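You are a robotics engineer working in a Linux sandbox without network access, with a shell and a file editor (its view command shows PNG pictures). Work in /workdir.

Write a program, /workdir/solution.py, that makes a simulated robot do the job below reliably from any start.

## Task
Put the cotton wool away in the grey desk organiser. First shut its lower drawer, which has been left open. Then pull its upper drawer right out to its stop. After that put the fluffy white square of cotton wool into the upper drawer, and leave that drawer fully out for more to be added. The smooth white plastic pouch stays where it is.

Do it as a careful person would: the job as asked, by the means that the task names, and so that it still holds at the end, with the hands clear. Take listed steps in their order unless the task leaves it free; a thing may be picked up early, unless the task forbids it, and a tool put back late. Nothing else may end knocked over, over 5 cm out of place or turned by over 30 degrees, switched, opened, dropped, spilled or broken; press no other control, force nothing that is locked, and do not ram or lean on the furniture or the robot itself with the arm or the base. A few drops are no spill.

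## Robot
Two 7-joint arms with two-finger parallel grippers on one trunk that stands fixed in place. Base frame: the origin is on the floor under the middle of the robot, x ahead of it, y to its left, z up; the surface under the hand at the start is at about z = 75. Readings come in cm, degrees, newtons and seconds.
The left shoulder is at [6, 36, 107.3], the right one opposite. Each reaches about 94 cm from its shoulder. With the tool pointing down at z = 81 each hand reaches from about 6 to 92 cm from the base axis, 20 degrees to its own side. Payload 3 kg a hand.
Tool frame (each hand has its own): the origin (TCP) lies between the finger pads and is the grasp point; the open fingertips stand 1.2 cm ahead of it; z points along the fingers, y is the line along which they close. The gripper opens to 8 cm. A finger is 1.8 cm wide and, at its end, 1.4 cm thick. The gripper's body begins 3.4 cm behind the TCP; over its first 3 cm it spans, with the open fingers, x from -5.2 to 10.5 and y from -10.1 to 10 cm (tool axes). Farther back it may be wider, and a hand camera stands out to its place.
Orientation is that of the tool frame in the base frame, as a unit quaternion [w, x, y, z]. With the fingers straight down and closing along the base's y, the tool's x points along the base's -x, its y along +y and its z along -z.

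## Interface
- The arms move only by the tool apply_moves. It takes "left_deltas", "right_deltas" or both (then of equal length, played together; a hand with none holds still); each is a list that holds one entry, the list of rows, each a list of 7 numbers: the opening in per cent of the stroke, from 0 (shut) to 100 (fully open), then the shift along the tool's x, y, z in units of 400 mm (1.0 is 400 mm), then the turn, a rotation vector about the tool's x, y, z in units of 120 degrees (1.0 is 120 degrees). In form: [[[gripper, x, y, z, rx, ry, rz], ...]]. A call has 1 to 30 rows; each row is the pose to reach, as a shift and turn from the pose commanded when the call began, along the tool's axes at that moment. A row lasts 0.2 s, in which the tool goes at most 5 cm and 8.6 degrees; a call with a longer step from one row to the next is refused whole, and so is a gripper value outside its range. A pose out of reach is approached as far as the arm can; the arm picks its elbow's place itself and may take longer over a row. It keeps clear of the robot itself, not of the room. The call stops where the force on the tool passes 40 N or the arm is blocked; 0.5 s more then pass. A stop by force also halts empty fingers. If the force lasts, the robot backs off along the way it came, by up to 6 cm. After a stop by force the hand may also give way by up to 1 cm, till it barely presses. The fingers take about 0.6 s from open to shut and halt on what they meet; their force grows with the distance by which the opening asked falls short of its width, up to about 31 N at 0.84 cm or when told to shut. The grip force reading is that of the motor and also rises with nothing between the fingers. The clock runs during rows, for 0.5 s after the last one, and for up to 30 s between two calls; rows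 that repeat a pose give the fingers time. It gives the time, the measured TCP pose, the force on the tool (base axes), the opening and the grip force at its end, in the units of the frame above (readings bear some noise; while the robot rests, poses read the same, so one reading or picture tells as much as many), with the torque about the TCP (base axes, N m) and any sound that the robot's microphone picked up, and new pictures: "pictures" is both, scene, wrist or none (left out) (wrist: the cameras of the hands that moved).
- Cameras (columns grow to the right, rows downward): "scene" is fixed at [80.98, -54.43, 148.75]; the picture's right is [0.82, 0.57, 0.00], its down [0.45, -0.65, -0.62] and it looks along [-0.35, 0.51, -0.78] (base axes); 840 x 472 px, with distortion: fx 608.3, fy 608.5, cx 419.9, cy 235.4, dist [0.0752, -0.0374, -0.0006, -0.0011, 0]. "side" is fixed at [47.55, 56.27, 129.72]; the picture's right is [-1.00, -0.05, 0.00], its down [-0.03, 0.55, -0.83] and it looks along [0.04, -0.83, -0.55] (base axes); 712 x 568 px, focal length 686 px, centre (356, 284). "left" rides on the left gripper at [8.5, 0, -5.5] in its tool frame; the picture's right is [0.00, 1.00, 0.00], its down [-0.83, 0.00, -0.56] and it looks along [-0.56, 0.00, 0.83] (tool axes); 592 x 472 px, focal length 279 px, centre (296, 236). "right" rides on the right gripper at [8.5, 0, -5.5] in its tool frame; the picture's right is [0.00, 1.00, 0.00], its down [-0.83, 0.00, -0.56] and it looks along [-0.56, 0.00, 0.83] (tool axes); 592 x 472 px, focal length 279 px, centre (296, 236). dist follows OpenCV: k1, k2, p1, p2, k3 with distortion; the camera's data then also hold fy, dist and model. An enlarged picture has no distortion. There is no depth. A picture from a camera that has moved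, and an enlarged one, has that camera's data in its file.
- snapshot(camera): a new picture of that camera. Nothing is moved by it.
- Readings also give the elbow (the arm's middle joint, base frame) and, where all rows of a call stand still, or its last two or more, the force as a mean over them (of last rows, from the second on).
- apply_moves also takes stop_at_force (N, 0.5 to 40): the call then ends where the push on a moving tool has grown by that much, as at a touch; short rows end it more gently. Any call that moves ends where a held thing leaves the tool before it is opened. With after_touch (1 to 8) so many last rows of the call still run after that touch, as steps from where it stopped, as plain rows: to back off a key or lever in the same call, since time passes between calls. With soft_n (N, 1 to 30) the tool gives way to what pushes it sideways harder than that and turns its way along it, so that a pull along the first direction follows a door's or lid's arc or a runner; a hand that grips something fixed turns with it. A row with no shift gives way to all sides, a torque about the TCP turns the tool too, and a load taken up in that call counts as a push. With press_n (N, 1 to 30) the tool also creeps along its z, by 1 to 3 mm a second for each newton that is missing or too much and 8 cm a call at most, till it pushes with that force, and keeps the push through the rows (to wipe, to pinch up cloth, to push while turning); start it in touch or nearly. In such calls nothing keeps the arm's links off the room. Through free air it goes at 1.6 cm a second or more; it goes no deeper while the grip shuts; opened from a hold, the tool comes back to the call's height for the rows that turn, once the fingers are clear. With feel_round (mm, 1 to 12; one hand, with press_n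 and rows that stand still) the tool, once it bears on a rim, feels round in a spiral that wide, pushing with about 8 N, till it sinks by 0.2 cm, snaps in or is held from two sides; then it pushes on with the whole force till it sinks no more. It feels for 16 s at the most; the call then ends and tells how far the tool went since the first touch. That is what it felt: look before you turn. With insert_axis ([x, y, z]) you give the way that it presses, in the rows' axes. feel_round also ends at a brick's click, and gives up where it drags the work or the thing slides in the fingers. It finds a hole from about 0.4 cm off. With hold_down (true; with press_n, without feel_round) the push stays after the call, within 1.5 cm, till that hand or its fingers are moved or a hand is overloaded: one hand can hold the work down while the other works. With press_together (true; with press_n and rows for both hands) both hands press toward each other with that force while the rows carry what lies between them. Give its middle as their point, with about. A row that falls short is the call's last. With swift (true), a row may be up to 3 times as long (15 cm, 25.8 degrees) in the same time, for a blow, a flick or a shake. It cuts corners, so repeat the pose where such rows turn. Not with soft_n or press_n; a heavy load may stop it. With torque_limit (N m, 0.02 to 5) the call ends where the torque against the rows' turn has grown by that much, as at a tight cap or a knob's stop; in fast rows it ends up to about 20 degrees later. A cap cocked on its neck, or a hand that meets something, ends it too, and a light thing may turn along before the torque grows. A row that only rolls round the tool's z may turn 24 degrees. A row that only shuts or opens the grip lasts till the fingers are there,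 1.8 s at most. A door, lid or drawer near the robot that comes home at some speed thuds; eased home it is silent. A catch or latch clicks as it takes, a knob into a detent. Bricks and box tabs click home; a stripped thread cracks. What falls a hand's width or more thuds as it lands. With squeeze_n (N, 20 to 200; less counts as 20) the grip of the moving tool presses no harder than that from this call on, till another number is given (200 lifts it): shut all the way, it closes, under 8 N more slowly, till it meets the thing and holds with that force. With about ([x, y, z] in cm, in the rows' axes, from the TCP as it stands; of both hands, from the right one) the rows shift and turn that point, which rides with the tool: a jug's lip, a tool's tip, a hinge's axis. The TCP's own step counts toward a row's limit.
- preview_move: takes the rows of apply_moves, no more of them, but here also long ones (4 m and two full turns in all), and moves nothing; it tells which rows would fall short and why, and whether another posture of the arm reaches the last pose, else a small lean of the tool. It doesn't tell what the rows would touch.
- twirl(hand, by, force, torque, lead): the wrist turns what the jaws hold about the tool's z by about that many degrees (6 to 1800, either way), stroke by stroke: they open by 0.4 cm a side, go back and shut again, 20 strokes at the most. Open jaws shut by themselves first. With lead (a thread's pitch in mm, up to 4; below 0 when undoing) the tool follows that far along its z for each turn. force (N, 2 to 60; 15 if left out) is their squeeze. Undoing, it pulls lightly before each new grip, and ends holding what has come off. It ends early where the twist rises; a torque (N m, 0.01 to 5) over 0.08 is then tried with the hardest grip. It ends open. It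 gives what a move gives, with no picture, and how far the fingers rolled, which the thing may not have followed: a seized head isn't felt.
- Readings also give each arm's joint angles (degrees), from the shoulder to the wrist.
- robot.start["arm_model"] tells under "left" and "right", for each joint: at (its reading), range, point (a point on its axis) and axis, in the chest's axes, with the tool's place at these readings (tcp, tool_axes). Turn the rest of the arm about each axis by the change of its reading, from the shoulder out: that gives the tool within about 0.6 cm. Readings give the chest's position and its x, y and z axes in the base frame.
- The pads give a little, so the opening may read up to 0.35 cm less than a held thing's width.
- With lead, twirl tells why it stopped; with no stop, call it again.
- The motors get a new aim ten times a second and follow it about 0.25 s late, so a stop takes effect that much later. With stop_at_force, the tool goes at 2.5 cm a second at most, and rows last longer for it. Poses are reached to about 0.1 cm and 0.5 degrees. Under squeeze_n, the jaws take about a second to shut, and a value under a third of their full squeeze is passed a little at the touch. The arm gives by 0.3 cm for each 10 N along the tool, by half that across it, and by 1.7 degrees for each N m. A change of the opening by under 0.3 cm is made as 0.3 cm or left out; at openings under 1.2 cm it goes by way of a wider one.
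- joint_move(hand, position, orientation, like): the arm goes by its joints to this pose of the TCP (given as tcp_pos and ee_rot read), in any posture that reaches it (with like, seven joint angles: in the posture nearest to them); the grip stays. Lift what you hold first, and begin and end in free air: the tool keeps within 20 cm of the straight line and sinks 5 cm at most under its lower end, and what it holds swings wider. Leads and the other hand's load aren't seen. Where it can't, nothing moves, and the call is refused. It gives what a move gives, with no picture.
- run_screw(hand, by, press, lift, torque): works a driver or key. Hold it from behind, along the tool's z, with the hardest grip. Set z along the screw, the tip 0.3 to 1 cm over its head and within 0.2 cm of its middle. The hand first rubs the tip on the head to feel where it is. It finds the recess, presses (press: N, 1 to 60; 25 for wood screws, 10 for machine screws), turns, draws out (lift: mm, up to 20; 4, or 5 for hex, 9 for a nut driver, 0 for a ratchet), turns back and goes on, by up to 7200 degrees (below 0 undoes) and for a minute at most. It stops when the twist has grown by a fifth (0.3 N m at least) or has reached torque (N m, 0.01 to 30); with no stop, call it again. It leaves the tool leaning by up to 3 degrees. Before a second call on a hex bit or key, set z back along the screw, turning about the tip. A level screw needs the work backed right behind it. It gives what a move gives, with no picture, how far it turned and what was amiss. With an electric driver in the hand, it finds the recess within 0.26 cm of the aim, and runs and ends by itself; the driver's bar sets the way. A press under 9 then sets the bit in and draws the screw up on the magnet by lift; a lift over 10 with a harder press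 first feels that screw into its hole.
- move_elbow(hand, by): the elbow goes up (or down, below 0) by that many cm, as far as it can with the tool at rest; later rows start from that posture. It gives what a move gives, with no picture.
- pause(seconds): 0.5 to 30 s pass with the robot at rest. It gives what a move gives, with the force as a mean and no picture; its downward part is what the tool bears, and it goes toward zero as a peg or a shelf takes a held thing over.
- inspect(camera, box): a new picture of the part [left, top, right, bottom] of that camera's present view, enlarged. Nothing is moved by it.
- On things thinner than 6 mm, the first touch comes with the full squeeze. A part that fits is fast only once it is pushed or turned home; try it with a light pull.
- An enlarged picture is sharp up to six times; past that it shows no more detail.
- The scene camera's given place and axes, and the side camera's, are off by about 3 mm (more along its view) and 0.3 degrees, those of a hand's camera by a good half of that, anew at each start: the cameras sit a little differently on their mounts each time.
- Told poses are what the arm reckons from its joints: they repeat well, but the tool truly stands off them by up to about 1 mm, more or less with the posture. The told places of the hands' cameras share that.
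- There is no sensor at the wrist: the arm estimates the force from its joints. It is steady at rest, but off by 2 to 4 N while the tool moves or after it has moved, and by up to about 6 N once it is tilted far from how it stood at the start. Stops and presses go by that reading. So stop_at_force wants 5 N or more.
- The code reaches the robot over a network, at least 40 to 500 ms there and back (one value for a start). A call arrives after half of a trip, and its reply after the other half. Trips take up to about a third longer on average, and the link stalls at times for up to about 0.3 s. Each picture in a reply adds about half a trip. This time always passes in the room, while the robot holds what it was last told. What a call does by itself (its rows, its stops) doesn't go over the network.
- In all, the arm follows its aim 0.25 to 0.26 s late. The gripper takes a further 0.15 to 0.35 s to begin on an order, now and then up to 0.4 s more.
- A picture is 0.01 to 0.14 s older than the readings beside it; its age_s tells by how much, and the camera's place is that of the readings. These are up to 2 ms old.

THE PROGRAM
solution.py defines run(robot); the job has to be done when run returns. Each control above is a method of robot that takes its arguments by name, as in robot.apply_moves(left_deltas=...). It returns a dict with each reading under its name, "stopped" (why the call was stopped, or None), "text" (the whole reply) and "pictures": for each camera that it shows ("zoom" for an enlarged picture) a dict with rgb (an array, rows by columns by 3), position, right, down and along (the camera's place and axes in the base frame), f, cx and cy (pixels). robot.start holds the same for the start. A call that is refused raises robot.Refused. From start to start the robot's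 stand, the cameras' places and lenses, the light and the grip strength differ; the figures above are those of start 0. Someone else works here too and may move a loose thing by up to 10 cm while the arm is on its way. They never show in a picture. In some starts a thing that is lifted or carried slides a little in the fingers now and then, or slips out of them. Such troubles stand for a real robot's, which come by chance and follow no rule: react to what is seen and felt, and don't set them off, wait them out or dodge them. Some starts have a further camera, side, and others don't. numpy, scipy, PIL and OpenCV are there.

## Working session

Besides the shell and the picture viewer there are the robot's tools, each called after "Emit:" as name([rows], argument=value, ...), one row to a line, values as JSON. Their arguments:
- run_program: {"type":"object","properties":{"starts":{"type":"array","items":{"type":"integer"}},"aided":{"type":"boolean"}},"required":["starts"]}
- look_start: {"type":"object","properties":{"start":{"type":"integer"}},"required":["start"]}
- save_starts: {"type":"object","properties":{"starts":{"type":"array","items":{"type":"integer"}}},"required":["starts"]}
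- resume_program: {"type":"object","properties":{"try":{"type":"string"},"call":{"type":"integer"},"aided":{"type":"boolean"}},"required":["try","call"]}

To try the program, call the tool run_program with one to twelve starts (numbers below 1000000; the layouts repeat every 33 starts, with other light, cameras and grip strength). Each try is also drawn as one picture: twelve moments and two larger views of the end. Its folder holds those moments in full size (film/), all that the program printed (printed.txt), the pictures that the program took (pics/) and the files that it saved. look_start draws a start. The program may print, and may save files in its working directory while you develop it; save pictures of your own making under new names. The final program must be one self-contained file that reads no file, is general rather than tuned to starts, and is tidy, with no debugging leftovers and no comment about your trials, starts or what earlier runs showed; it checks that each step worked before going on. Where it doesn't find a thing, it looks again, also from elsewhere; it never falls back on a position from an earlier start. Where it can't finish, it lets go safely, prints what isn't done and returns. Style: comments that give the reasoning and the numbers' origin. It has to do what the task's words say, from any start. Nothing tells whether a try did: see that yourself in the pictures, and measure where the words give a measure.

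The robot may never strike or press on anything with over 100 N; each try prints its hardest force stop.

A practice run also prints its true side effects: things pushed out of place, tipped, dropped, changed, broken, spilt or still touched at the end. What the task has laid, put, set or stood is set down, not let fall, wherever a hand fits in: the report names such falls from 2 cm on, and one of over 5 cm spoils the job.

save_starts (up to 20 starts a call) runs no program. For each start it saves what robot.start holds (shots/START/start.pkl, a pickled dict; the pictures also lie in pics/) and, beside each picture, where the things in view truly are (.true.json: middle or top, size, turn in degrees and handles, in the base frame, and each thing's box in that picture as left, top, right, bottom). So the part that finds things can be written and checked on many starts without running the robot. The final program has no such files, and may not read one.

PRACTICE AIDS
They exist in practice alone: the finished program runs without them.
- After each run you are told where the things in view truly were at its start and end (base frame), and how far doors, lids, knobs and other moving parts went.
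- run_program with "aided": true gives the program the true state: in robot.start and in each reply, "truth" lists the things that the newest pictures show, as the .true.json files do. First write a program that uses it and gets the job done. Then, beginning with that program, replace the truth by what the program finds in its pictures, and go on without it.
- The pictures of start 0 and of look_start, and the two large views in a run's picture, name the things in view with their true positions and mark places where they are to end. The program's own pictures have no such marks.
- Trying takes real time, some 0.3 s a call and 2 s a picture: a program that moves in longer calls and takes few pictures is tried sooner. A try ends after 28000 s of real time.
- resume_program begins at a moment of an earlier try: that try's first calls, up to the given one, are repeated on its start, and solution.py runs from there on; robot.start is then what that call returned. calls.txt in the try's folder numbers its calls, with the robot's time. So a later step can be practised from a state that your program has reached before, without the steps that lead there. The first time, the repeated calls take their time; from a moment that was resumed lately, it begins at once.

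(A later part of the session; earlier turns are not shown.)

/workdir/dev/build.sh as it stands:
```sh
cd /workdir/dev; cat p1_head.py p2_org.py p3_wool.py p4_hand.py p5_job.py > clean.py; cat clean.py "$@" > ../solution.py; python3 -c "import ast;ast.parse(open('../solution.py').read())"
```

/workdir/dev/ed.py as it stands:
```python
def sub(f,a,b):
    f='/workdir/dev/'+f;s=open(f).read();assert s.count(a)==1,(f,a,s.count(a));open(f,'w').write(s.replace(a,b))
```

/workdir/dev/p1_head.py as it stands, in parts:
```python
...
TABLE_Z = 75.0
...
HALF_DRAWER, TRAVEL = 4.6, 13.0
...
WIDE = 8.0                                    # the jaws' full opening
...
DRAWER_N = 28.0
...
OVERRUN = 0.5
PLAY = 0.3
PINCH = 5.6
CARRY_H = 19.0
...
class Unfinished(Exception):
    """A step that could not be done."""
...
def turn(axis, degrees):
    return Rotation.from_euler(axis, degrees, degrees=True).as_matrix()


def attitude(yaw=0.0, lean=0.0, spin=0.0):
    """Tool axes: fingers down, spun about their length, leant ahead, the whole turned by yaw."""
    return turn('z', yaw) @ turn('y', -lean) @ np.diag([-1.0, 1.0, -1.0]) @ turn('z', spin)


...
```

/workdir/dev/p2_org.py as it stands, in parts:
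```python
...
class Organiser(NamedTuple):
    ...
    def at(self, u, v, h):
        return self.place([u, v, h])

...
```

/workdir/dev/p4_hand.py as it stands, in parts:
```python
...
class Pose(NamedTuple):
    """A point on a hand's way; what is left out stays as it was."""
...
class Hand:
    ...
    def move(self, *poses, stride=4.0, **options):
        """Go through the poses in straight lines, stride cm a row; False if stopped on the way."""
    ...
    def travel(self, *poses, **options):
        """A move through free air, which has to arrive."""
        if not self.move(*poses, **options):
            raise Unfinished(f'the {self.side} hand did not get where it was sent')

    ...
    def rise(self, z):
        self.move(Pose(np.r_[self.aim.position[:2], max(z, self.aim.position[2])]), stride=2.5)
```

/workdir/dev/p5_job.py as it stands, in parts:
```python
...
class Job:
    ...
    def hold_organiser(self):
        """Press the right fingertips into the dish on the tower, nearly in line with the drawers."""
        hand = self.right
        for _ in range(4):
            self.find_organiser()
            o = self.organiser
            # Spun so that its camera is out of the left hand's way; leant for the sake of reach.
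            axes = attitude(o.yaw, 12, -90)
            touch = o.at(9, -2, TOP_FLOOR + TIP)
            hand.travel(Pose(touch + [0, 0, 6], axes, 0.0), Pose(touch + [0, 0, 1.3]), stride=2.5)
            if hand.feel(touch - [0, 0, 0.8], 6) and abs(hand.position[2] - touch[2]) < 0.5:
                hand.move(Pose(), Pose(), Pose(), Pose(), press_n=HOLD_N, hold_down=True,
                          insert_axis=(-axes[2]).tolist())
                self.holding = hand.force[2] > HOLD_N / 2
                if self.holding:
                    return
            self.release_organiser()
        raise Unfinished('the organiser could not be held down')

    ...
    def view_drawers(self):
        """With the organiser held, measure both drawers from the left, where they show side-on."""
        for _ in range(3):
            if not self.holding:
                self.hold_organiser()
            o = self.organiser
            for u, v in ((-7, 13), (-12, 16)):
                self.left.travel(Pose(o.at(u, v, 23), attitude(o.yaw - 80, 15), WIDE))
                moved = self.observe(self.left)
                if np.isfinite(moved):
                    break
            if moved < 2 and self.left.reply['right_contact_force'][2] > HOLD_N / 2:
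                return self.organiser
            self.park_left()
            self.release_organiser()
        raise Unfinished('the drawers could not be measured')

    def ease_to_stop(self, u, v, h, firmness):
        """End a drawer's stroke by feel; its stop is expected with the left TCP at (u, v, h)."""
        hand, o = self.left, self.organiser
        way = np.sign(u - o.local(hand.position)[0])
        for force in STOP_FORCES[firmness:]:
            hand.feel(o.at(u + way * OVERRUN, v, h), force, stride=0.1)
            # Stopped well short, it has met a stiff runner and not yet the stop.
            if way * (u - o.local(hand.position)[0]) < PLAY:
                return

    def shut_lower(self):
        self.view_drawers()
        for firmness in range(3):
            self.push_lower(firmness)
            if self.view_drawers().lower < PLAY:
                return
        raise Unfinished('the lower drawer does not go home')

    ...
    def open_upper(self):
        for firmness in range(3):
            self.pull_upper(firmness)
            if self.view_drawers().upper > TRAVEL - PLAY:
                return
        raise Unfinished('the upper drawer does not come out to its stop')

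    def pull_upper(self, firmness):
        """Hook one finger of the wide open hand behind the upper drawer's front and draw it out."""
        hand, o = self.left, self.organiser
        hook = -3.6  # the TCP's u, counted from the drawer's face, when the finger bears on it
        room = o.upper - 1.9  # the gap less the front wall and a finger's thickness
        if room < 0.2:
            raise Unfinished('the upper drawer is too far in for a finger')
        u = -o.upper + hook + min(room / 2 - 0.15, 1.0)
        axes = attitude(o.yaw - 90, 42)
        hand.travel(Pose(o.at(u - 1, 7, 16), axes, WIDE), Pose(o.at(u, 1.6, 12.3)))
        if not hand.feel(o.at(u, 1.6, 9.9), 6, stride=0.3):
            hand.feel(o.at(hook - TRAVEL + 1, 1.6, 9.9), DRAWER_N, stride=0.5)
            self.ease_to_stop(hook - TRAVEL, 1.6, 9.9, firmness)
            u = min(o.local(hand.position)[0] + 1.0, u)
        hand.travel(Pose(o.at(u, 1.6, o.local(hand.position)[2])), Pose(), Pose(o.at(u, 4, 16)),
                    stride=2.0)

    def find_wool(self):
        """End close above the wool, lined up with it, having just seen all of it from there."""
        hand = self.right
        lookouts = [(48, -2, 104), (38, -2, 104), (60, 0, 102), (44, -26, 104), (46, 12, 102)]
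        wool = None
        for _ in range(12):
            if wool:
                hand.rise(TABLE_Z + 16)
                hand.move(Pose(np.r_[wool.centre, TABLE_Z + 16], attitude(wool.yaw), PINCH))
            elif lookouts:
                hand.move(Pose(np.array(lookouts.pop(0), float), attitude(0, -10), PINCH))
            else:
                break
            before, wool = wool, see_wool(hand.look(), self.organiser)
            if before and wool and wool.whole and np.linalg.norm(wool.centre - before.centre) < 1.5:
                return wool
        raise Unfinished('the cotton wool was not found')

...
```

```bash
cd /workdir; for s in 8 11 4; do sed -n '21,42p' runs/015_start$s/log.txt | cut -c1-270; echo; done; cat runs/00[678]_start0/printed.txt | cut -c1-200 | grep -v "^\[" | head -70
```

```text
16 33.3 feel<ease_to_stop l [60.4, -12.57, 78.72] F [1.6, -2.0, -0.7] g 0.0 ('RF', [0.7, -1.3, 26.1]) [27, 55, 11, 104, -18, -24, -183] stopped in row 16 (left hand): FELT
17 37.7 push_lower<shut_lower l [52.21, 3.39, 93.91] F [1.9, -2.3, 1.6] g 0.0  [-16, 13, 51, 137, 15, 14, -139]
18 40.6 view_drawers<shut_lower l [55.08, -3.71, 97.91] F [2.0, -0.2, 0.6] g 7.98  [11, 17, 27, 115, 4, 38, -47]
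19 shot 5 observe<view_drawers [0.0, 2.95] ([40.5, 0.5, 75.5], 75.7)
    org ([62.16, -16.65, -1.21, 0.08, 2.92], 0.94)
20 43.0 pull_upper<open_upper l [56.05, -14.96, 87.18] F [4.7, -0.5, 1.1] g 7.98  [4, 46, 43, 106, 24, 13, -82]
21 45.4 feel<pull_upper l [56.04, -14.99, 85.44] F [3.8, -0.4, 2.7] g 7.98 ('RF', [1.0, -1.2, 25.9]) [5, 49, 43, 105, 23, 12, -83] stopped in row 8 (left hand): FELT
22 47.3 pull_upper<open_upper l [56.14, -12.56, 90.97] F [2.3, -3.1, 1.2] g 7.98  [0, 41, 46, 110, 24, 16, -81]
23 48.2 view_drawers<open_upper l [56.09, -12.56, 90.91] F [2.4, -2.8, 1.9] g 7.98  [-1, 41, 46, 110, 24, 16, -82] left hand out of reach, approached as far as the arm can: row 1 (row 1: the arm would meet the other arm; short by 2.9 cm and 7.0 degrees)
Not done: the left hand did not get where it was sent

16 32.1 feel<ease_to_stop l [73.25, -15.03, 78.33] F [-1.1, -1.3, 0.3] g 0.0 ('RF', [2.3, -1.7, 25.4]) [23, 72, 15, 68, -25, -4, -177] stopped in row 14 (left hand): FELT
17 35.9 push_lower<shut_lower l [63.79, -0.13, 94.05] F [2.4, -0.6, -2.0] g 0.0  [7, 26, 24, 113, 7, 20, -129]
18 39.3 view_drawers<shut_lower l [67.51, -6.82, 97.92] F [1.6, -0.7, 0.1] g 8.0  [31, 35, 2, 84, 11, 49, -47]
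19 shot 5 observe<view_drawers [0.0, 3.0] ([52.0, -4.5, 75.5], 75.7)
    org ([75.73, -19.03, 5.53, 0.27, 3.18], 0.96)
20 41.2 pull_upper<open_upper l [67.5, -7.96, 96.59] F [3.0, 0.1, -0.2] g 8.0  [28, 36, 5, 86, 15, 44, -53] left hand out of reach, approached as far as the arm can: row 1 (row 1: the arm would meet the other arm; short by 0.6 cm and 2.0 degrees)
Not done: the left hand did not get where it was sent

16 33.1 feel<ease_to_stop l [67.96, -17.09, 78.24] F [-4.8, 2.1, -0.9] g 0.0 ('RF', [0.0, -1.0, 24.2]) [15, 71, 28, 77, -35, -4, -186] heard: thud stopped in row 15 (left hand): FELT
17 37.5 push_lower<shut_lower l [61.47, -0.93, 94.1] F [-0.6, 0.9, -0.3] g 0.0  [-5, 28, 38, 115, 0, 23, -135]
18 40.2 view_drawers<shut_lower l [63.64, -8.24, 98.02] F [-0.2, 1.0, -0.3] g 8.02  [21, 33, 17, 89, 2, 49, -53]
19 shot 5 observe<view_drawers [0.0, 3.0] ([49.4, -2.4, 75.5], 75.7)
    org ([69.33, -21.68, -6.8, 0.15, 3.06], 0.96)
20 42.5 pull_upper<open_upper l [63.4, -19.51, 87.47] F [0.3, 0.6, -0.1] g 8.02  [16, 56, 32, 79, 20, 31, -82]
21 44.9 feel<pull_upper l [63.39, -19.59, 85.45] F [-0.5, 0.1, 1.1] g 8.02 ('RF', [-2.7, -1.1, 26.4]) [16, 58, 32, 78, 20, 29, -82] stopped in row 8 (left hand): FELT
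22 46.8 pull_upper<open_upper l [63.53, -17.54, 89.46] F [-0.6, 0.1, -0.5] g 8.02  [13, 52, 34, 83, 21, 31, -82] left hand out of reach, approached as far as the arm can: row 6 (row 6: the arm would meet the other arm; short by 1.6 cm and 0.0 degrees)
Not done: the left hand did not get where it was sent

 left t 4.8 want [51.    3.41 98.  ] at [51.    3.45 97.92] F [-0.2  0.   0.1] gap 0.0 24.1 stop None [] [  28.    2.   10.  144.   19.    5. -142.]
 left t 7.3 want [ 53.83 -10.44  90.  ] at [ 53.81 -10.4   90.06] F [ 0.1  2.4 -0.5] gap 0.0 24.7 stop None [] [  41.   31.    0.  126.  -12.  -26. -175.]
 right t 10.4 want [ 77.45 -20.04  98.  ] at [ 77.45 -20.04  98.09] F [-1.2 -0.8  0. ] gap 8.01 0.1 stop None [] [  2.  32.  13.  91. -12.  46. -74.]
 right t 12.1 want [ 77.45 -20.04  88.  ] at [ 77.44 -20.02  87.9 ] F [-0.5  0.5 -0.7] gap 0.0 24.1 stop None [] [  3.  40.  11.  92. -14.  37. -72.]
 right t 13.7 want [ 77.45 -20.04  86.  ] at [ 77.48 -19.98  86.76] F [-0.8  0.4  1.9] gap 0.0 24.0 stop stopped in row 1 (right hand): the force on the tool changed by as much as was asked; the comma
 right t 15.1 want [ 77.48 -19.98  86.76] at [ 77.73 -19.95  86.71] F [-6.9 -1.8 19.7] gap 0.0 24.6 stop None [] [  4.  42.  10.  92. -15.  36. -71.]
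 left t 16.6 want [ 55.06 -14.18  78.3 ] at [ 55.   -14.21  78.35] F [-0.9  0.5  0.3] gap 0.0 23.9 stop None [] [  46.   52.   -3.  111.   -9.  -31. -174.]
 left t 18.9 want [ 59.05 -13.94  78.3 ] at [ 58.88 -13.96  78.26] F [-3.7  1.5  0.4] gap 0.0 24.1 stop None [] [  41.   55.   -1.  104.  -15.  -28. -172.]
 left t 21.2 want [ 63.05 -13.7   78.3 ] at [ 63.12 -13.75  78.28] F [-4.6  0.3 -0.4] gap 0.0 24.4 stop None [] [  34.   58.    3.   96.  -21.  -22. -171.]
 left t 22.6 want [ 65.04 -13.58  78.3 ] at [ 65.   -13.65  78.25] F [-4.3 -1.  -1.6] gap 0.0 24.5 stop None [] [  31.   60.    5.   92.  -24.  -20. -171.]
 left t 23.6 want [ 65.64 -13.54  78.3 ] at [ 65.54 -13.56  78.27] F [-5.1 -3.1 -1.1] gap 0.0 23.9 stop None [] [  30.   61.    6.   91.  -25.  -19. -171.]
   TRUTH {'lower org': ([75.6, -17.1, 76.7], 1.22, None), 'upper org': ([73.9, -17.2, 81.7], 3.0, None), 'desk orga': ([77.5, -25.1, 80.5], None, -87.0)} {'name': 'cotton wool', 'centre': [45.7, -1.8,
 left t 24.7 want [ 65.94 -13.52  78.3 ] at [ 65.99 -13.53  78.27] F [-4.8 -2.4 -2.4] gap 0.0 24.0 stop None [] [  30.   61.    6.   90.  -26.  -19. -171.]
   TRUTH {'lower org': ([76.1, -17.1, 76.7], 0.79, None), 'upper org': ([73.9, -17.2, 81.7], 3.0, None), 'desk orga': ([77.5, -25.1, 80.5], None, -87.0)} {'name': 'cotton wool', 'centre': [45.7, -1.8,
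 left t 25.8 want [ 66.24 -13.5   78.3 ] at [ 66.17 -13.54  78.25] F [-4.2 -2.3 -2.1] gap 0.0 24.6 stop None [] [  29.   61.    7.   90.  -26.  -18. -171.]
   TRUTH {'lower org': ([76.3, -17.1, 76.7], 0.6, None), 'upper org': ([73.9, -17.2, 81.7], 3.0, None), 'desk orga': ([77.5, -25.1, 80.5], None, -87.0)} {'name': 'cotton wool', 'centre': [45.7, -1.8, 
 left t 28.5 want [59.7  -8.09 80.  ] at [60.02 -7.94 80.12] F [ 0.4  1.1 -0.5] gap 0.0 23.9 stop None [] [  31.   50.    3.  113.  -19.  -30. -176.]
 left t 29.9 want [55.35 -2.34 94.  ] at [55.27 -2.35 93.95] F [0.8 0.2 0.1] gap 0.0 23.7 stop None [] [  25.   22.    5.  134.  -30.  -25. -168.]
 left t 32.8 want [55.35 -2.34 94.  ] at [55.43 -2.36 94.14] F [ 1.4  1.9 -1.1] gap 8.01 0.1 stop None [] [ -18.   31.   50.  133.  -23.  -10. -107.]
 left t 35.5 want [ 59.82 -10.08  90.  ] at [ 59.81 -10.1   89.88] F [ 0.2  1.9 -0.6] gap 8.01 0.1 stop None [] [ -4.  45.  47. 108.  12.  16. -71.]
 left t 36.5 want [ 62.11 -16.46  87.  ] at [ 62.13 -16.41  87.11] F [ 0.4  2.3 -1.4] gap 8.01 0.0 stop None [] [  8.  53.  40.  93.   8.  18. -66.]
 left t 38.1 want [ 62.11 -16.46  84.9 ] at [ 62.12 -16.48  84.85] F [ 2.2  1.  -0.5] gap 8.01 0.0 stop None [] [  9.  56.  39.  92.   8.  16. -67.]
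   TRUTH {'lower org': ([76.3, -17.0, 76.7], 0.6, None), 'upper org': ([73.9, -17.1, 81.7], 3.01, None), 'desk orga': ([77.6, -25.1, 80.5], None, -88.0)} {'name': 'cotton wool', 'centre': [45.7, -1.8,
 left t 40.5 want [ 59.21 -16.63  84.9 ] at [ 59.21 -16.59  84.9 ] F [ 2.3  2.4 -1.5] gap 8.01 0.1 stop None [] [  8.  53.  40.  99.   9.  12. -66.]
 left t 42.7 want [ 55.22 -16.87  84.9 ] at [ 55.29 -16.86  84.9 ] F [ 2.6  2.  -2.4] gap 8.01 0.0 stop None [] [  8.  51.  42. 106.  10.   7. -65.]
 left t 44.6 want [ 52.23 -17.05  84.9 ] at [ 52.24 -17.05  84.92] F [ 3.8  3.3 -0.8] gap 8.01 0.1 stop None [] [  8.  49.  43. 111.  10.   3. -64.]
 left t 46.0 want [ 50.73 -17.14  84.9 ] at [ 51.97 -17.13  84.93] F [ 5.5  0.6 -2.7] gap 8.01 0.0 stop stopped in row 1 (left hand): the force on the tool changed by as much as was asked; the command
   TRUTH {'lower org': ([76.1, -16.9, 76.7], 0.6, None), 'upper org': ([63.7, -17.5, 81.7], 13.0, None), 'desk orga': ([77.4, -25.0, 80.5], None, -87.0)} {'name': 'cotton wool', 'centre': [45.7, -1.8,
 left t 47.1 want [ 52.97 -17.07  84.93] at [ 52.91 -17.03  84.86] F [-0.4  0.7 -2.2] gap 8.01 0.0 stop None [] [  8.  49.  43. 110.  10.   4. -64.]
 left t 48.3 want [ 52.91 -14.03  92.86] at [ 52.82 -14.02  92.86] F [ 0.5  0.  -1.5] gap 8.01 0.0 stop None [] [ -2.  38.  50. 117.  12.  10. -63.]
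   TRUTH {'lower org': ([76.1, -16.9, 76.7], 0.6, None), 'upper org': ([63.7, -17.5, 81.7], 13.0, None), 'desk orga': ([77.4, -25.0, 80.5], None, -87.0)} {'name': 'cotton wool', 'centre': [45.7, -1.8,
 right t 49.9 want [ 77.78 -19.78  98.7 ] at [ 77.8  -19.99  97.24] F [ 0.1 -1.8 -0.2] gap 0.0 24.9 stop None [] [  2.  33.  13.  90. -12.  46. -74.]
 left t 53.5 want [ 35.  35. 105.] at [ 35.15  35.03 104.83] F [ 2.  -0.1 -1.4] gap 8.01 0.1 stop None [] [-39. -59.  37. 161.  33.  74. -27.]
 right t 56.6 want [45.7 -1.8 98. ] at [45.7  -1.89 97.99] F [ 1.7 -1.2 -1.3] gap 5.59 0.0 stop None [] [ 26.   2.  14. 130.  -1.  48.  38.]
 right t 58.2 want [45.7 -1.8 78. ] at [45.64 -1.8  77.97] F [-0.6 -0.6  0.2] gap 5.59 0.0 stop None [] [ 30.  28.   9. 131. -12.  22.  46.]
 right t 59.8 want [45.7 -1.8 75.8] at [45.64 -1.67 76.89] F [ 0.5 -1.4  3.1] gap 5.59 0.0 stop stopped in row 1 (right hand): the force on the tool changed by as much as was asked; the commanded pose
 right t 62.9 want [45.64 -1.67 76.89] at [45.73 -1.68 76.88] F [-0.8 -0.2  4.4] gap 0.68 19.7 stop None [] [ 31.  30.   8. 130. -12.  20.  46.]
 right t 65.5 want [45.73 -1.68 96.88] at [45.74 -1.72 96.8 ] F [ 0.9  0.  -1.9] gap 0.65 19.2 stop None [] [ 26.   4.  15. 130.  -2.  46.  38.]
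 right t 68.6 want [ 61.88 -17.89  95.  ] at [ 61.92 -17.82  94.95] F [-0.6 -0.1 -0.7] gap 0.65 19.1 stop None [] [ 13.  15.   5. 118.  -2.  47.  16.]
 right t 70.9 want [ 61.88 -17.89  87.  ] at [ 61.84 -17.93  86.97] F [ 0.1 -1.7 -0.2] gap 0.65 19.0 stop None [] [ 14.  23.   4. 120.  -3.  37.  16.]
Traceback (most recent call last):
  File "solution.py", line 66, in run
    keep(A.go(W(-6.6,0,87),step=1,pictures='wrist'));look(W(-6,0,83))
                                                     ~~~~^^^^^^^^^^^^
  File "solution.py", line 57, in look
    zoom(robot,'scene',cams['scene'],P,w+60);brief(zoom(robot,'side',cams['side'],P,w))
                                                                     ~~~~^^^^^^^^
KeyError: 'side'
 right t 49.9 want [ 77.78 -19.78  98.7 ] at [ 77.8  -19.99  97.24] F [ 0.1 -1.8 -0.2] gap 0.0 24.9 stop None [] [  2.  33.  13.  90. -12.  46. -74.]
 left t 53.9 want [ 35.  35. 105.] at [ 35.09  35.04 104.82] F [ 0.8  0.1 -1.7] gap 8.01 0.1 stop None [] [-38. -59.  37. 162.  32.  74. -27.]
 right t 57.0 want [45.7 -1.8 98. ] at [45.63 -1.9  97.95] F [ 0.9  0.  -1. ] gap 5.59 0.0 stop None [] [ 26.   2.  14. 130.  -1.  47.  38.]
 right t 58.6 want [45.7 -1.8 78. ] at [45.67 -1.8  78.06] F [ 0.6 -0.3  0.6] gap 5.59 0.1 stop None [] [ 30.  28.   9. 131. -12.  22.  46.]
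 right t 60.2 want [45.7 -1.8 75.8] at [45.68 -1.73 76.91] F [ 0.4 -0.7  3.2] gap 5.59 0.0 stop stopped in row 1 (right hand): the force on the tool changed by as much as was asked; the commanded pose
 right t 63.3 want [45.68 -1.73 76.91] at [45.68 -1.76 76.93] F [-0.2 -0.6  3. ] gap 0.62 25.7 stop None [] [ 30.  30.   9. 130. -12.  20.  46.]
 right t 66.0 want [45.68 -1.76 96.93] at [45.71 -1.84 96.8 ] F [ 0.8  0.  -1.5] gap 0.6 24.8 stop None [] [ 26.   4.  15. 130.  -1.  46.  38.]
 right t 69.0 want [ 61.88 -17.89  95.  ] at [ 61.86 -17.82  94.99] F [ 0.2  0.6 -1. ] gap 0.6 25.0 stop None [] [ 13.  15.   5. 118.  -2.  47.  15.]
 right t 71.3 want [ 61.88 -17.89  87.  ] at [ 61.9  -17.91  87.02] F [ 0.1 -0.4 -0.4] gap 0.6 24.9 stop None [] [ 13.  23.   5. 119.  -3.  38.  16.]
   TRUTH {'lower org': ([75.9, -17.0, 76.7], 0.6, None), 'upper org': ([63.5, -17.8, 81.7], 13.0, None), 'desk orga': ([77.3, -25.1, 80.5], None, -87.0)} {'name': 'cotton wool', 'centre': [62.0, -17.9
 right t 74.1 want [ 62.08 -17.87  83.2 ] at [ 62.07 -17.87  83.25] F [ 0.3 -0.1  1.9] gap 0.6 25.1 stop None [] [ 14.  28.   4. 119.  -3.  34.  17.]
   TRUTH {'lower org': ([75.9, -17.0, 76.7], 0.6, None), 'upper org': ([63.5, -17.8, 81.7], 13.0, None), 'desk orga': ([77.3, -25.1, 80.5], None, -87.0)} {'name': 'cotton wool', 'centre': [62.1, -17.9
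 right t 76.4 want [ 62.07 -17.87  83.25] at [ 62.07 -17.86  83.28] F [0.3 0.5 1.7] gap 3.59 0.1 stop None [] [ 14.  28.   4. 119.  -3.  34.  17.]
 right t 78.6 want [ 62.08 -17.87  98.  ] at [ 62.09 -17.89  97.94] F [ 1.3 -0.4 -0.5] gap 3.61 0.1 stop None [] [ 13.  13.   5. 116.  -1.  51.  15.]
 right t 80.6 want [ 49.4  -33.66 105.  ] at [ 49.36 -33.6  105.02] F [ 1.1 -0.2 -0.6] gap 3.61 0.0 stop None [] [  5. -18.  -2. 142.  -0.  56.  -0.]
   TRUTH {'lower org': ([75.9, -17.0, 76.7], 0.6, None), 'upper org': ([63.5, -17.8, 81.7], 13.0, None), 'desk orga': ([77.3, -25.1, 80.5], None, -87.0)} {'name': 'cotton wool', 'centre': [62.2, -18.4
```

View /workdir/runs/015_start4/film.png

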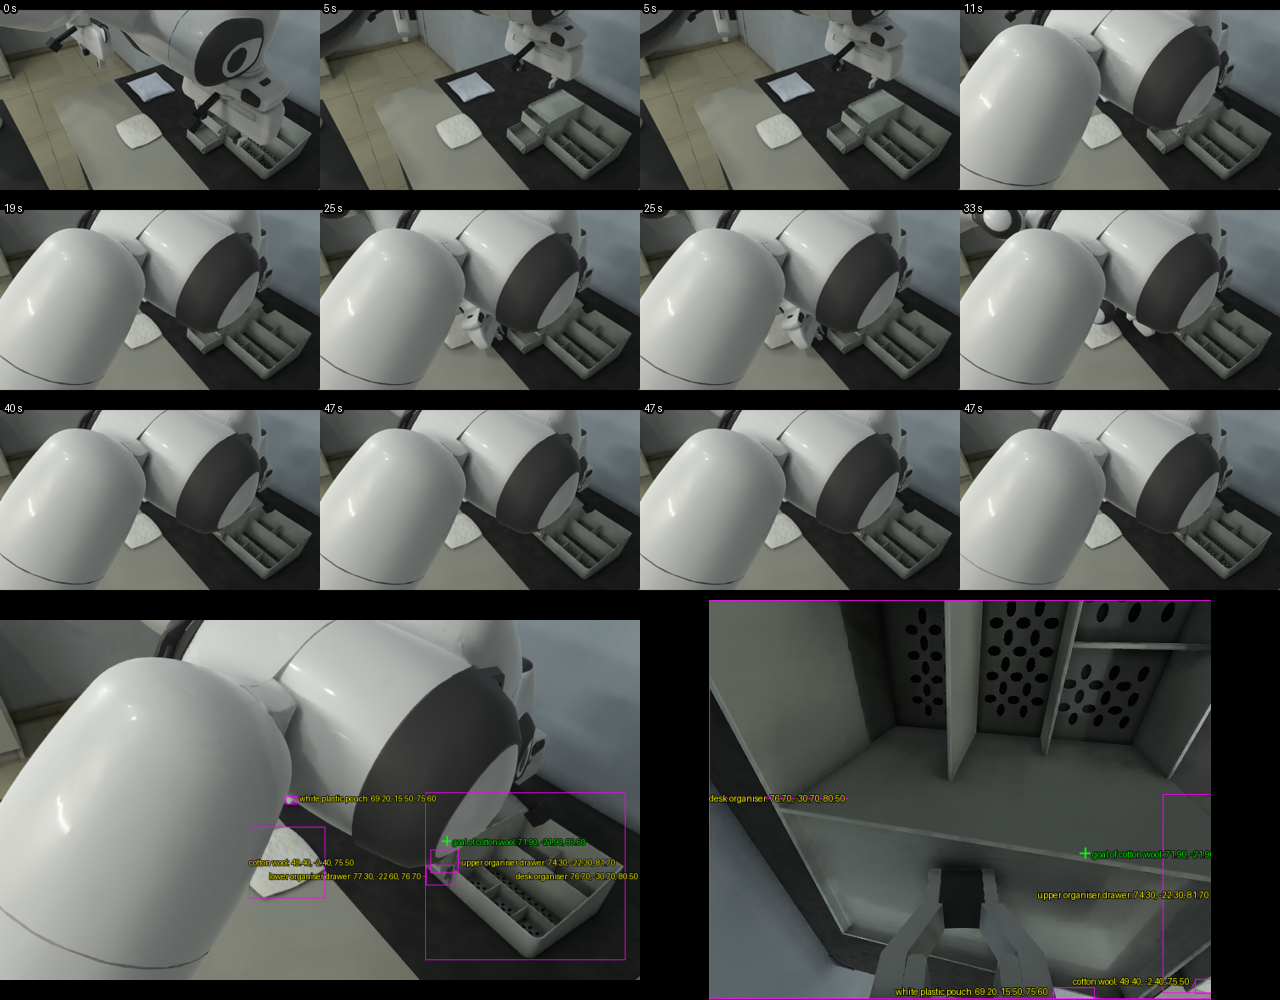

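```bash
cd /workdir/dev; python3 - <<'E'
from ed import sub
s=open('p5_job.py').read()
a=s.index("        hook = -3.6 ");b=s.index("    def find_wool")
s=s[:a]+'''        hook = -3.7  # the TCP's u from the drawer's face: half the jaws' opening less the wall
        face = hook - o.upper
        if o.upper < 2.3:
            raise Unfinished('the upper drawer is too far in for a finger')
        aside = Pose(o.at(-13, 13, 15), attitude(o.yaw - 90, 42), WIDE)
        hand.travel(aside, Pose(o.at(face - 3, 3, 12.5)), Pose(o.at(face + 0.45, 1.6, 12.2)),
                    stride=2.5)
        # The finger thickens toward its root, so it moves away from the tower as it sinks.
        if hand.move(Pose(o.at(face + 0.45, 1.6, 11.2)), Pose(o.at(face + 0.2, 1.6, 10.5)),
                     stride=0.2, stop_at_force=8):
            end = hook - TRAVEL
            hand.move(Pose(o.at(max(face - 1.5, end + 1), 1.6, 9.8)), Pose(o.at(end + 1, 1.6, 9.8)),
                      stride=0.5, stop_at_force=DRAWER_N)
            self.ease_to_stop(end, 1.6, 9.8, firmness)
            hand.move(Pose(hand.aim.position + turn('z', o.yaw)[:, 0]))
        hand.rise(TABLE_Z + 12.5)
        hand.travel(aside)

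'''+s[b:]
open('p5_job.py','w').write(s)
sub('p5_job.py',"attitude(o.yaw, 12, -90)","attitude(o.yaw, 8, -90)")
sub('p5_job.py',"o.at(9, -2, TOP","o.at(11, -2, TOP")
sub('p5_job.py',"((-7, 13), (-12, 16))","((-8, 16), (-12, 18))")
sub('p5_job.py',"o.at(u, v, 23), attitude(o.yaw - 80, 15)","o.at(u, v, 19), attitude(o.yaw - 80, 24)")
sub('p5_job.py',"self.view_drawers().lower < PLAY","self.view_drawers().lower < SEEN_PLAY")
sub('p5_job.py',"upper > TRAVEL - PLAY","upper > TRAVEL - SEEN_PLAY")
sub('p1_head.py',"PLAY = 0.3","PLAY = 0.3\nSEEN_PLAY = 0.5")
sub('p5_job.py',"force, stride=0.1)","force, stride=0.07)")
E
sh build.sh dbg.py
```

```text
(no output)
```

Emit:
run_program(starts=[8,11,4], aided=true)

```text
start 8: the program crashed; ended at 76 s after 34 calls; force stops 0; side effects: none; picture: runs/016_start8/film.png
truly, at the start (base frame, cm): lower organiser drawer middle [60.9, -16.8, 76.7], slid to 9.0 (shut 0.0, open 13.0); upper organiser drawer middle [66.9, -16.9, 81.7], slid to 3.0 (shut 0.0, open 13.0); cotton wool middle [40.5, 0.5, 75.5], its own corners [[34.5, 7.1, 75.2], [34.3, -5.9, 75.3], [46.6, -6.2, 75.2], [46.7, 7.0, 75.2]], 100% lying open; upper organiser drawer inside top [67.0, -16.9, 80.6], turned -91.0 degrees; clear tape middle [58.3, 13.6, 75.9]; white plastic pouch middle [58.5, 20.3, 75.6]; desk organiser middle [70.1, -25.1, 80.5], turned -91.0 degrees
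truly, at the end (base frame, cm): lower organiser drawer middle [69.8, -16.9, 76.7], slid to 0.0 (shut 0.0, open 13.0); upper organiser drawer middle [56.8, -16.7, 81.7], slid to 13.0 (shut 0.0, open 13.0); cotton wool middle [40.5, 0.5, 75.5], its own corners [[34.5, 7.1, 75.2], [34.3, -5.9, 75.3], [46.6, -6.2, 75.2], [46.7, 7.0, 75.2]], 100% lying open; upper organiser drawer inside top [56.9, -16.7, 80.6], turned -91.0 degrees; white plastic pouch middle [58.5, 20.3, 75.6]; clear tape middle [58.3, 13.6, 75.9]; desk organiser middle [70.0, -25.1, 80.5], turned -91.0 degrees
truly, parts that move: lower organiser drawer slides from 0 (shut) to 130 (open) mm: 90 at the start, -0 to 90 on the way, 0 at the end; upper organiser drawer slides from 0 (shut) to 130 (open) mm: 30 at the start, 29.8 to 130 on the way, 130 at the end
Traceback (most recent call last):
  File "solution.py", line 668, in run
    with contextlib.redirect_stdout(b): _run(r)
                                        ~~~~^^^
  File "solution.py", line 627, in run
    job.stow_wool()
    ~~~~~~~~~~~~~^^
  File "solution.py", line 611, in stow_wool
    if self.pick_wool() and self.lay_wool():
       ~~~~~~~~~~~~~~^^
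  File "solution.py", line 566, in pick_wool
    hand, wool = self.right, self.find_wool()
                             ~~~~~~~~~~~~~~^^
  File "solution.py", line 560, in find_wool
    before, wool = wool, see_wool(hand.look(), self.organiser)
                         ~~~~~~~~^^^^^^^^^^^^^^^^^^^^^^^^^^^^^
  File "solution.py", line 659, in see_wool
    o=_sw(*a,**k);print('    wool',o and [np.round(x,2).tolist() for x in o[:4]]);return o
                                          ~~~~~~~~^^^^^
numpy._core._exceptions._UFuncOutputCastingError: Cannot cast ufunc 'multiply' output from dtype('float64') to dtype('bool') with casting rule 'same_kind'

start 11: the program ran to its end; ended at 147 s after 62 calls; force stops 1, the hardest at 40 N; side effects: organiser is still touched; picture: runs/016_start11/film.png
truly, at the start (base frame, cm): lower organiser drawer middle [74.3, -19.3, 76.7], slid to 9.0 (shut 0.0, open 13.0); upper organiser drawer middle [80.3, -18.7, 81.7], slid to 3.0 (shut 0.0, open 13.0); cotton wool middle [52.0, -4.5, 75.5], its own corners [[45.3, 1.3, 75.2], [46.6, -11.7, 75.3], [58.9, -10.5, 75.2], [57.5, 2.7, 75.2]], 100% lying open; upper organiser drawer inside top [80.4, -18.7, 80.6], turned -84.0 degrees; desk organiser middle [84.4, -26.5, 80.5], turned -84.0 degrees; clear tape middle [68.1, 10.6, 75.9]; white plastic pouch middle [67.5, 17.2, 75.6]
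truly, at the end (base frame, cm): lower organiser drawer middle [79.8, -17.5, 76.7], slid to 0.0 (shut 0.0, open 13.0); upper organiser drawer middle [66.9, -19.3, 81.7], slid to 13.0 (shut 0.0, open 13.0); cotton wool middle [52.0, -4.5, 75.5], its own corners [[45.3, 1.3, 75.2], [46.6, -11.7, 75.3], [58.9, -10.5, 75.2], [57.5, 2.7, 75.2]], 100% lying open; upper organiser drawer inside top [67.0, -19.3, 80.6], turned -82.0 degrees; desk organiser middle [81.2, -25.5, 80.5], turned -82.0 degrees; clear tape middle [68.1, 10.6, 75.9]; white plastic pouch middle [67.5, 17.2, 75.6]
truly, parts that move: lower organiser drawer slides from 0 (shut) to 130 (open) mm: 90 at the start, -0 to 90 on the way, 0 at the end; upper organiser drawer slides from 0 (shut) to 130 (open) mm: 30 at the start, 30 to 130 on the way, 130 at the end
33 76.5 feel<ease_to_stop l [66.53, -17.  at 40 N stopped in row 15 (right hand): the force on the tool passed its limit at 40 N (the readings are from after the stop); the commanded pose is now the measured one
Not done: the upper drawer does not come Not done: the upper drawer does not come out to its stop

start 4: the program crashed; ended at 73 s after 34 calls; force stops 0; side effects: none; picture: runs/016_start4/film.png
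truly, at the start (base frame, cm): lower organiser drawer middle [68.0, -21.6, 76.7], slid to 9.0 (shut 0.0, open 13.0); upper organiser drawer middle [74.0, -22.3, 81.7], slid to 3.0 (shut 0.0, open 13.0); cotton wool middle [49.4, -2.4, 75.5], its own corners [[44.1, 4.7, 75.2], [42.6, -8.2, 75.3], [54.8, -9.7, 75.2], [56.3, 3.4, 75.2]], 100% lying open; upper organiser drawer inside top [74.1, -22.3, 80.6], turned -96.0 degrees; desk organiser middle [76.4, -30.8, 80.5], turned -96.0 degrees; clear tape middle [68.4, 8.9, 75.9]; white plastic pouch middle [69.2, 15.5, 75.6]
truly, at the end (base frame, cm): lower organiser drawer middle [77.0, -22.7, 76.7], slid to 0.0 (shut 0.0, open 13.0); upper organiser drawer middle [64.1, -21.2, 81.7], slid to 13.0 (shut 0.0, open 13.0); cotton wool middle [49.4, -2.4, 75.5], its own corners [[44.1, 4.7, 75.2], [42.6, -8.2, 75.3], [54.8, -9.7, 75.2], [56.3, 3.4, 75.2]], 100% lying open; upper organiser drawer inside top [64.2, -21.2, 80.6], turned -97.0 degrees; white plastic pouch middle [69.2, 15.5, 75.6]; clear tape middle [68.4, 8.9, 75.9]
truly, parts that move: lower organiser drawer slides from 0 (shut) to 130 (open) mm: 90 at the start, -0 to 90 on the way, 0 at the end; upper organiser drawer slides from 0 (shut) to 130 (open) mm: 30 at the start, 30 to 130 on the way, 130 at the end
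Traceback (most recent call last):
  File "solution.py", line 668, in run
    with contextlib.redirect_stdout(b): _run(r)
                                        ~~~~^^^
  File "solution.py", line 627, in run
    job.stow_wool()
    ~~~~~~~~~~~~~^^
  File "solution.py", line 611, in stow_wool
    if self.pick_wool() and self.lay_wool():
       ~~~~~~~~~~~~~~^^
  File "solution.py", line 566, in pick_wool
    hand, wool = self.right, self.find_wool()
                             ~~~~~~~~~~~~~~^^
  File "solution.py", line 560, in find_wool
    before, wool = wool, see_wool(hand.look(), self.organiser)
                         ~~~~~~~~^^^^^^^^^^^^^^^^^^^^^^^^^^^^^
  File "solution.py", line 659, in see_wool
    o=_sw(*a,**k);print('    wool',o and [np.round(x,2).tolist() for x in o[:4]]);return o
                                          ~~~~~~~~^^^^^
numpy._core._exceptions._UFuncOutputCastingError: Cannot cast ufunc 'multiply' output from dtype('float64') to dtype('bool') with casting rule 'same_kind'
```

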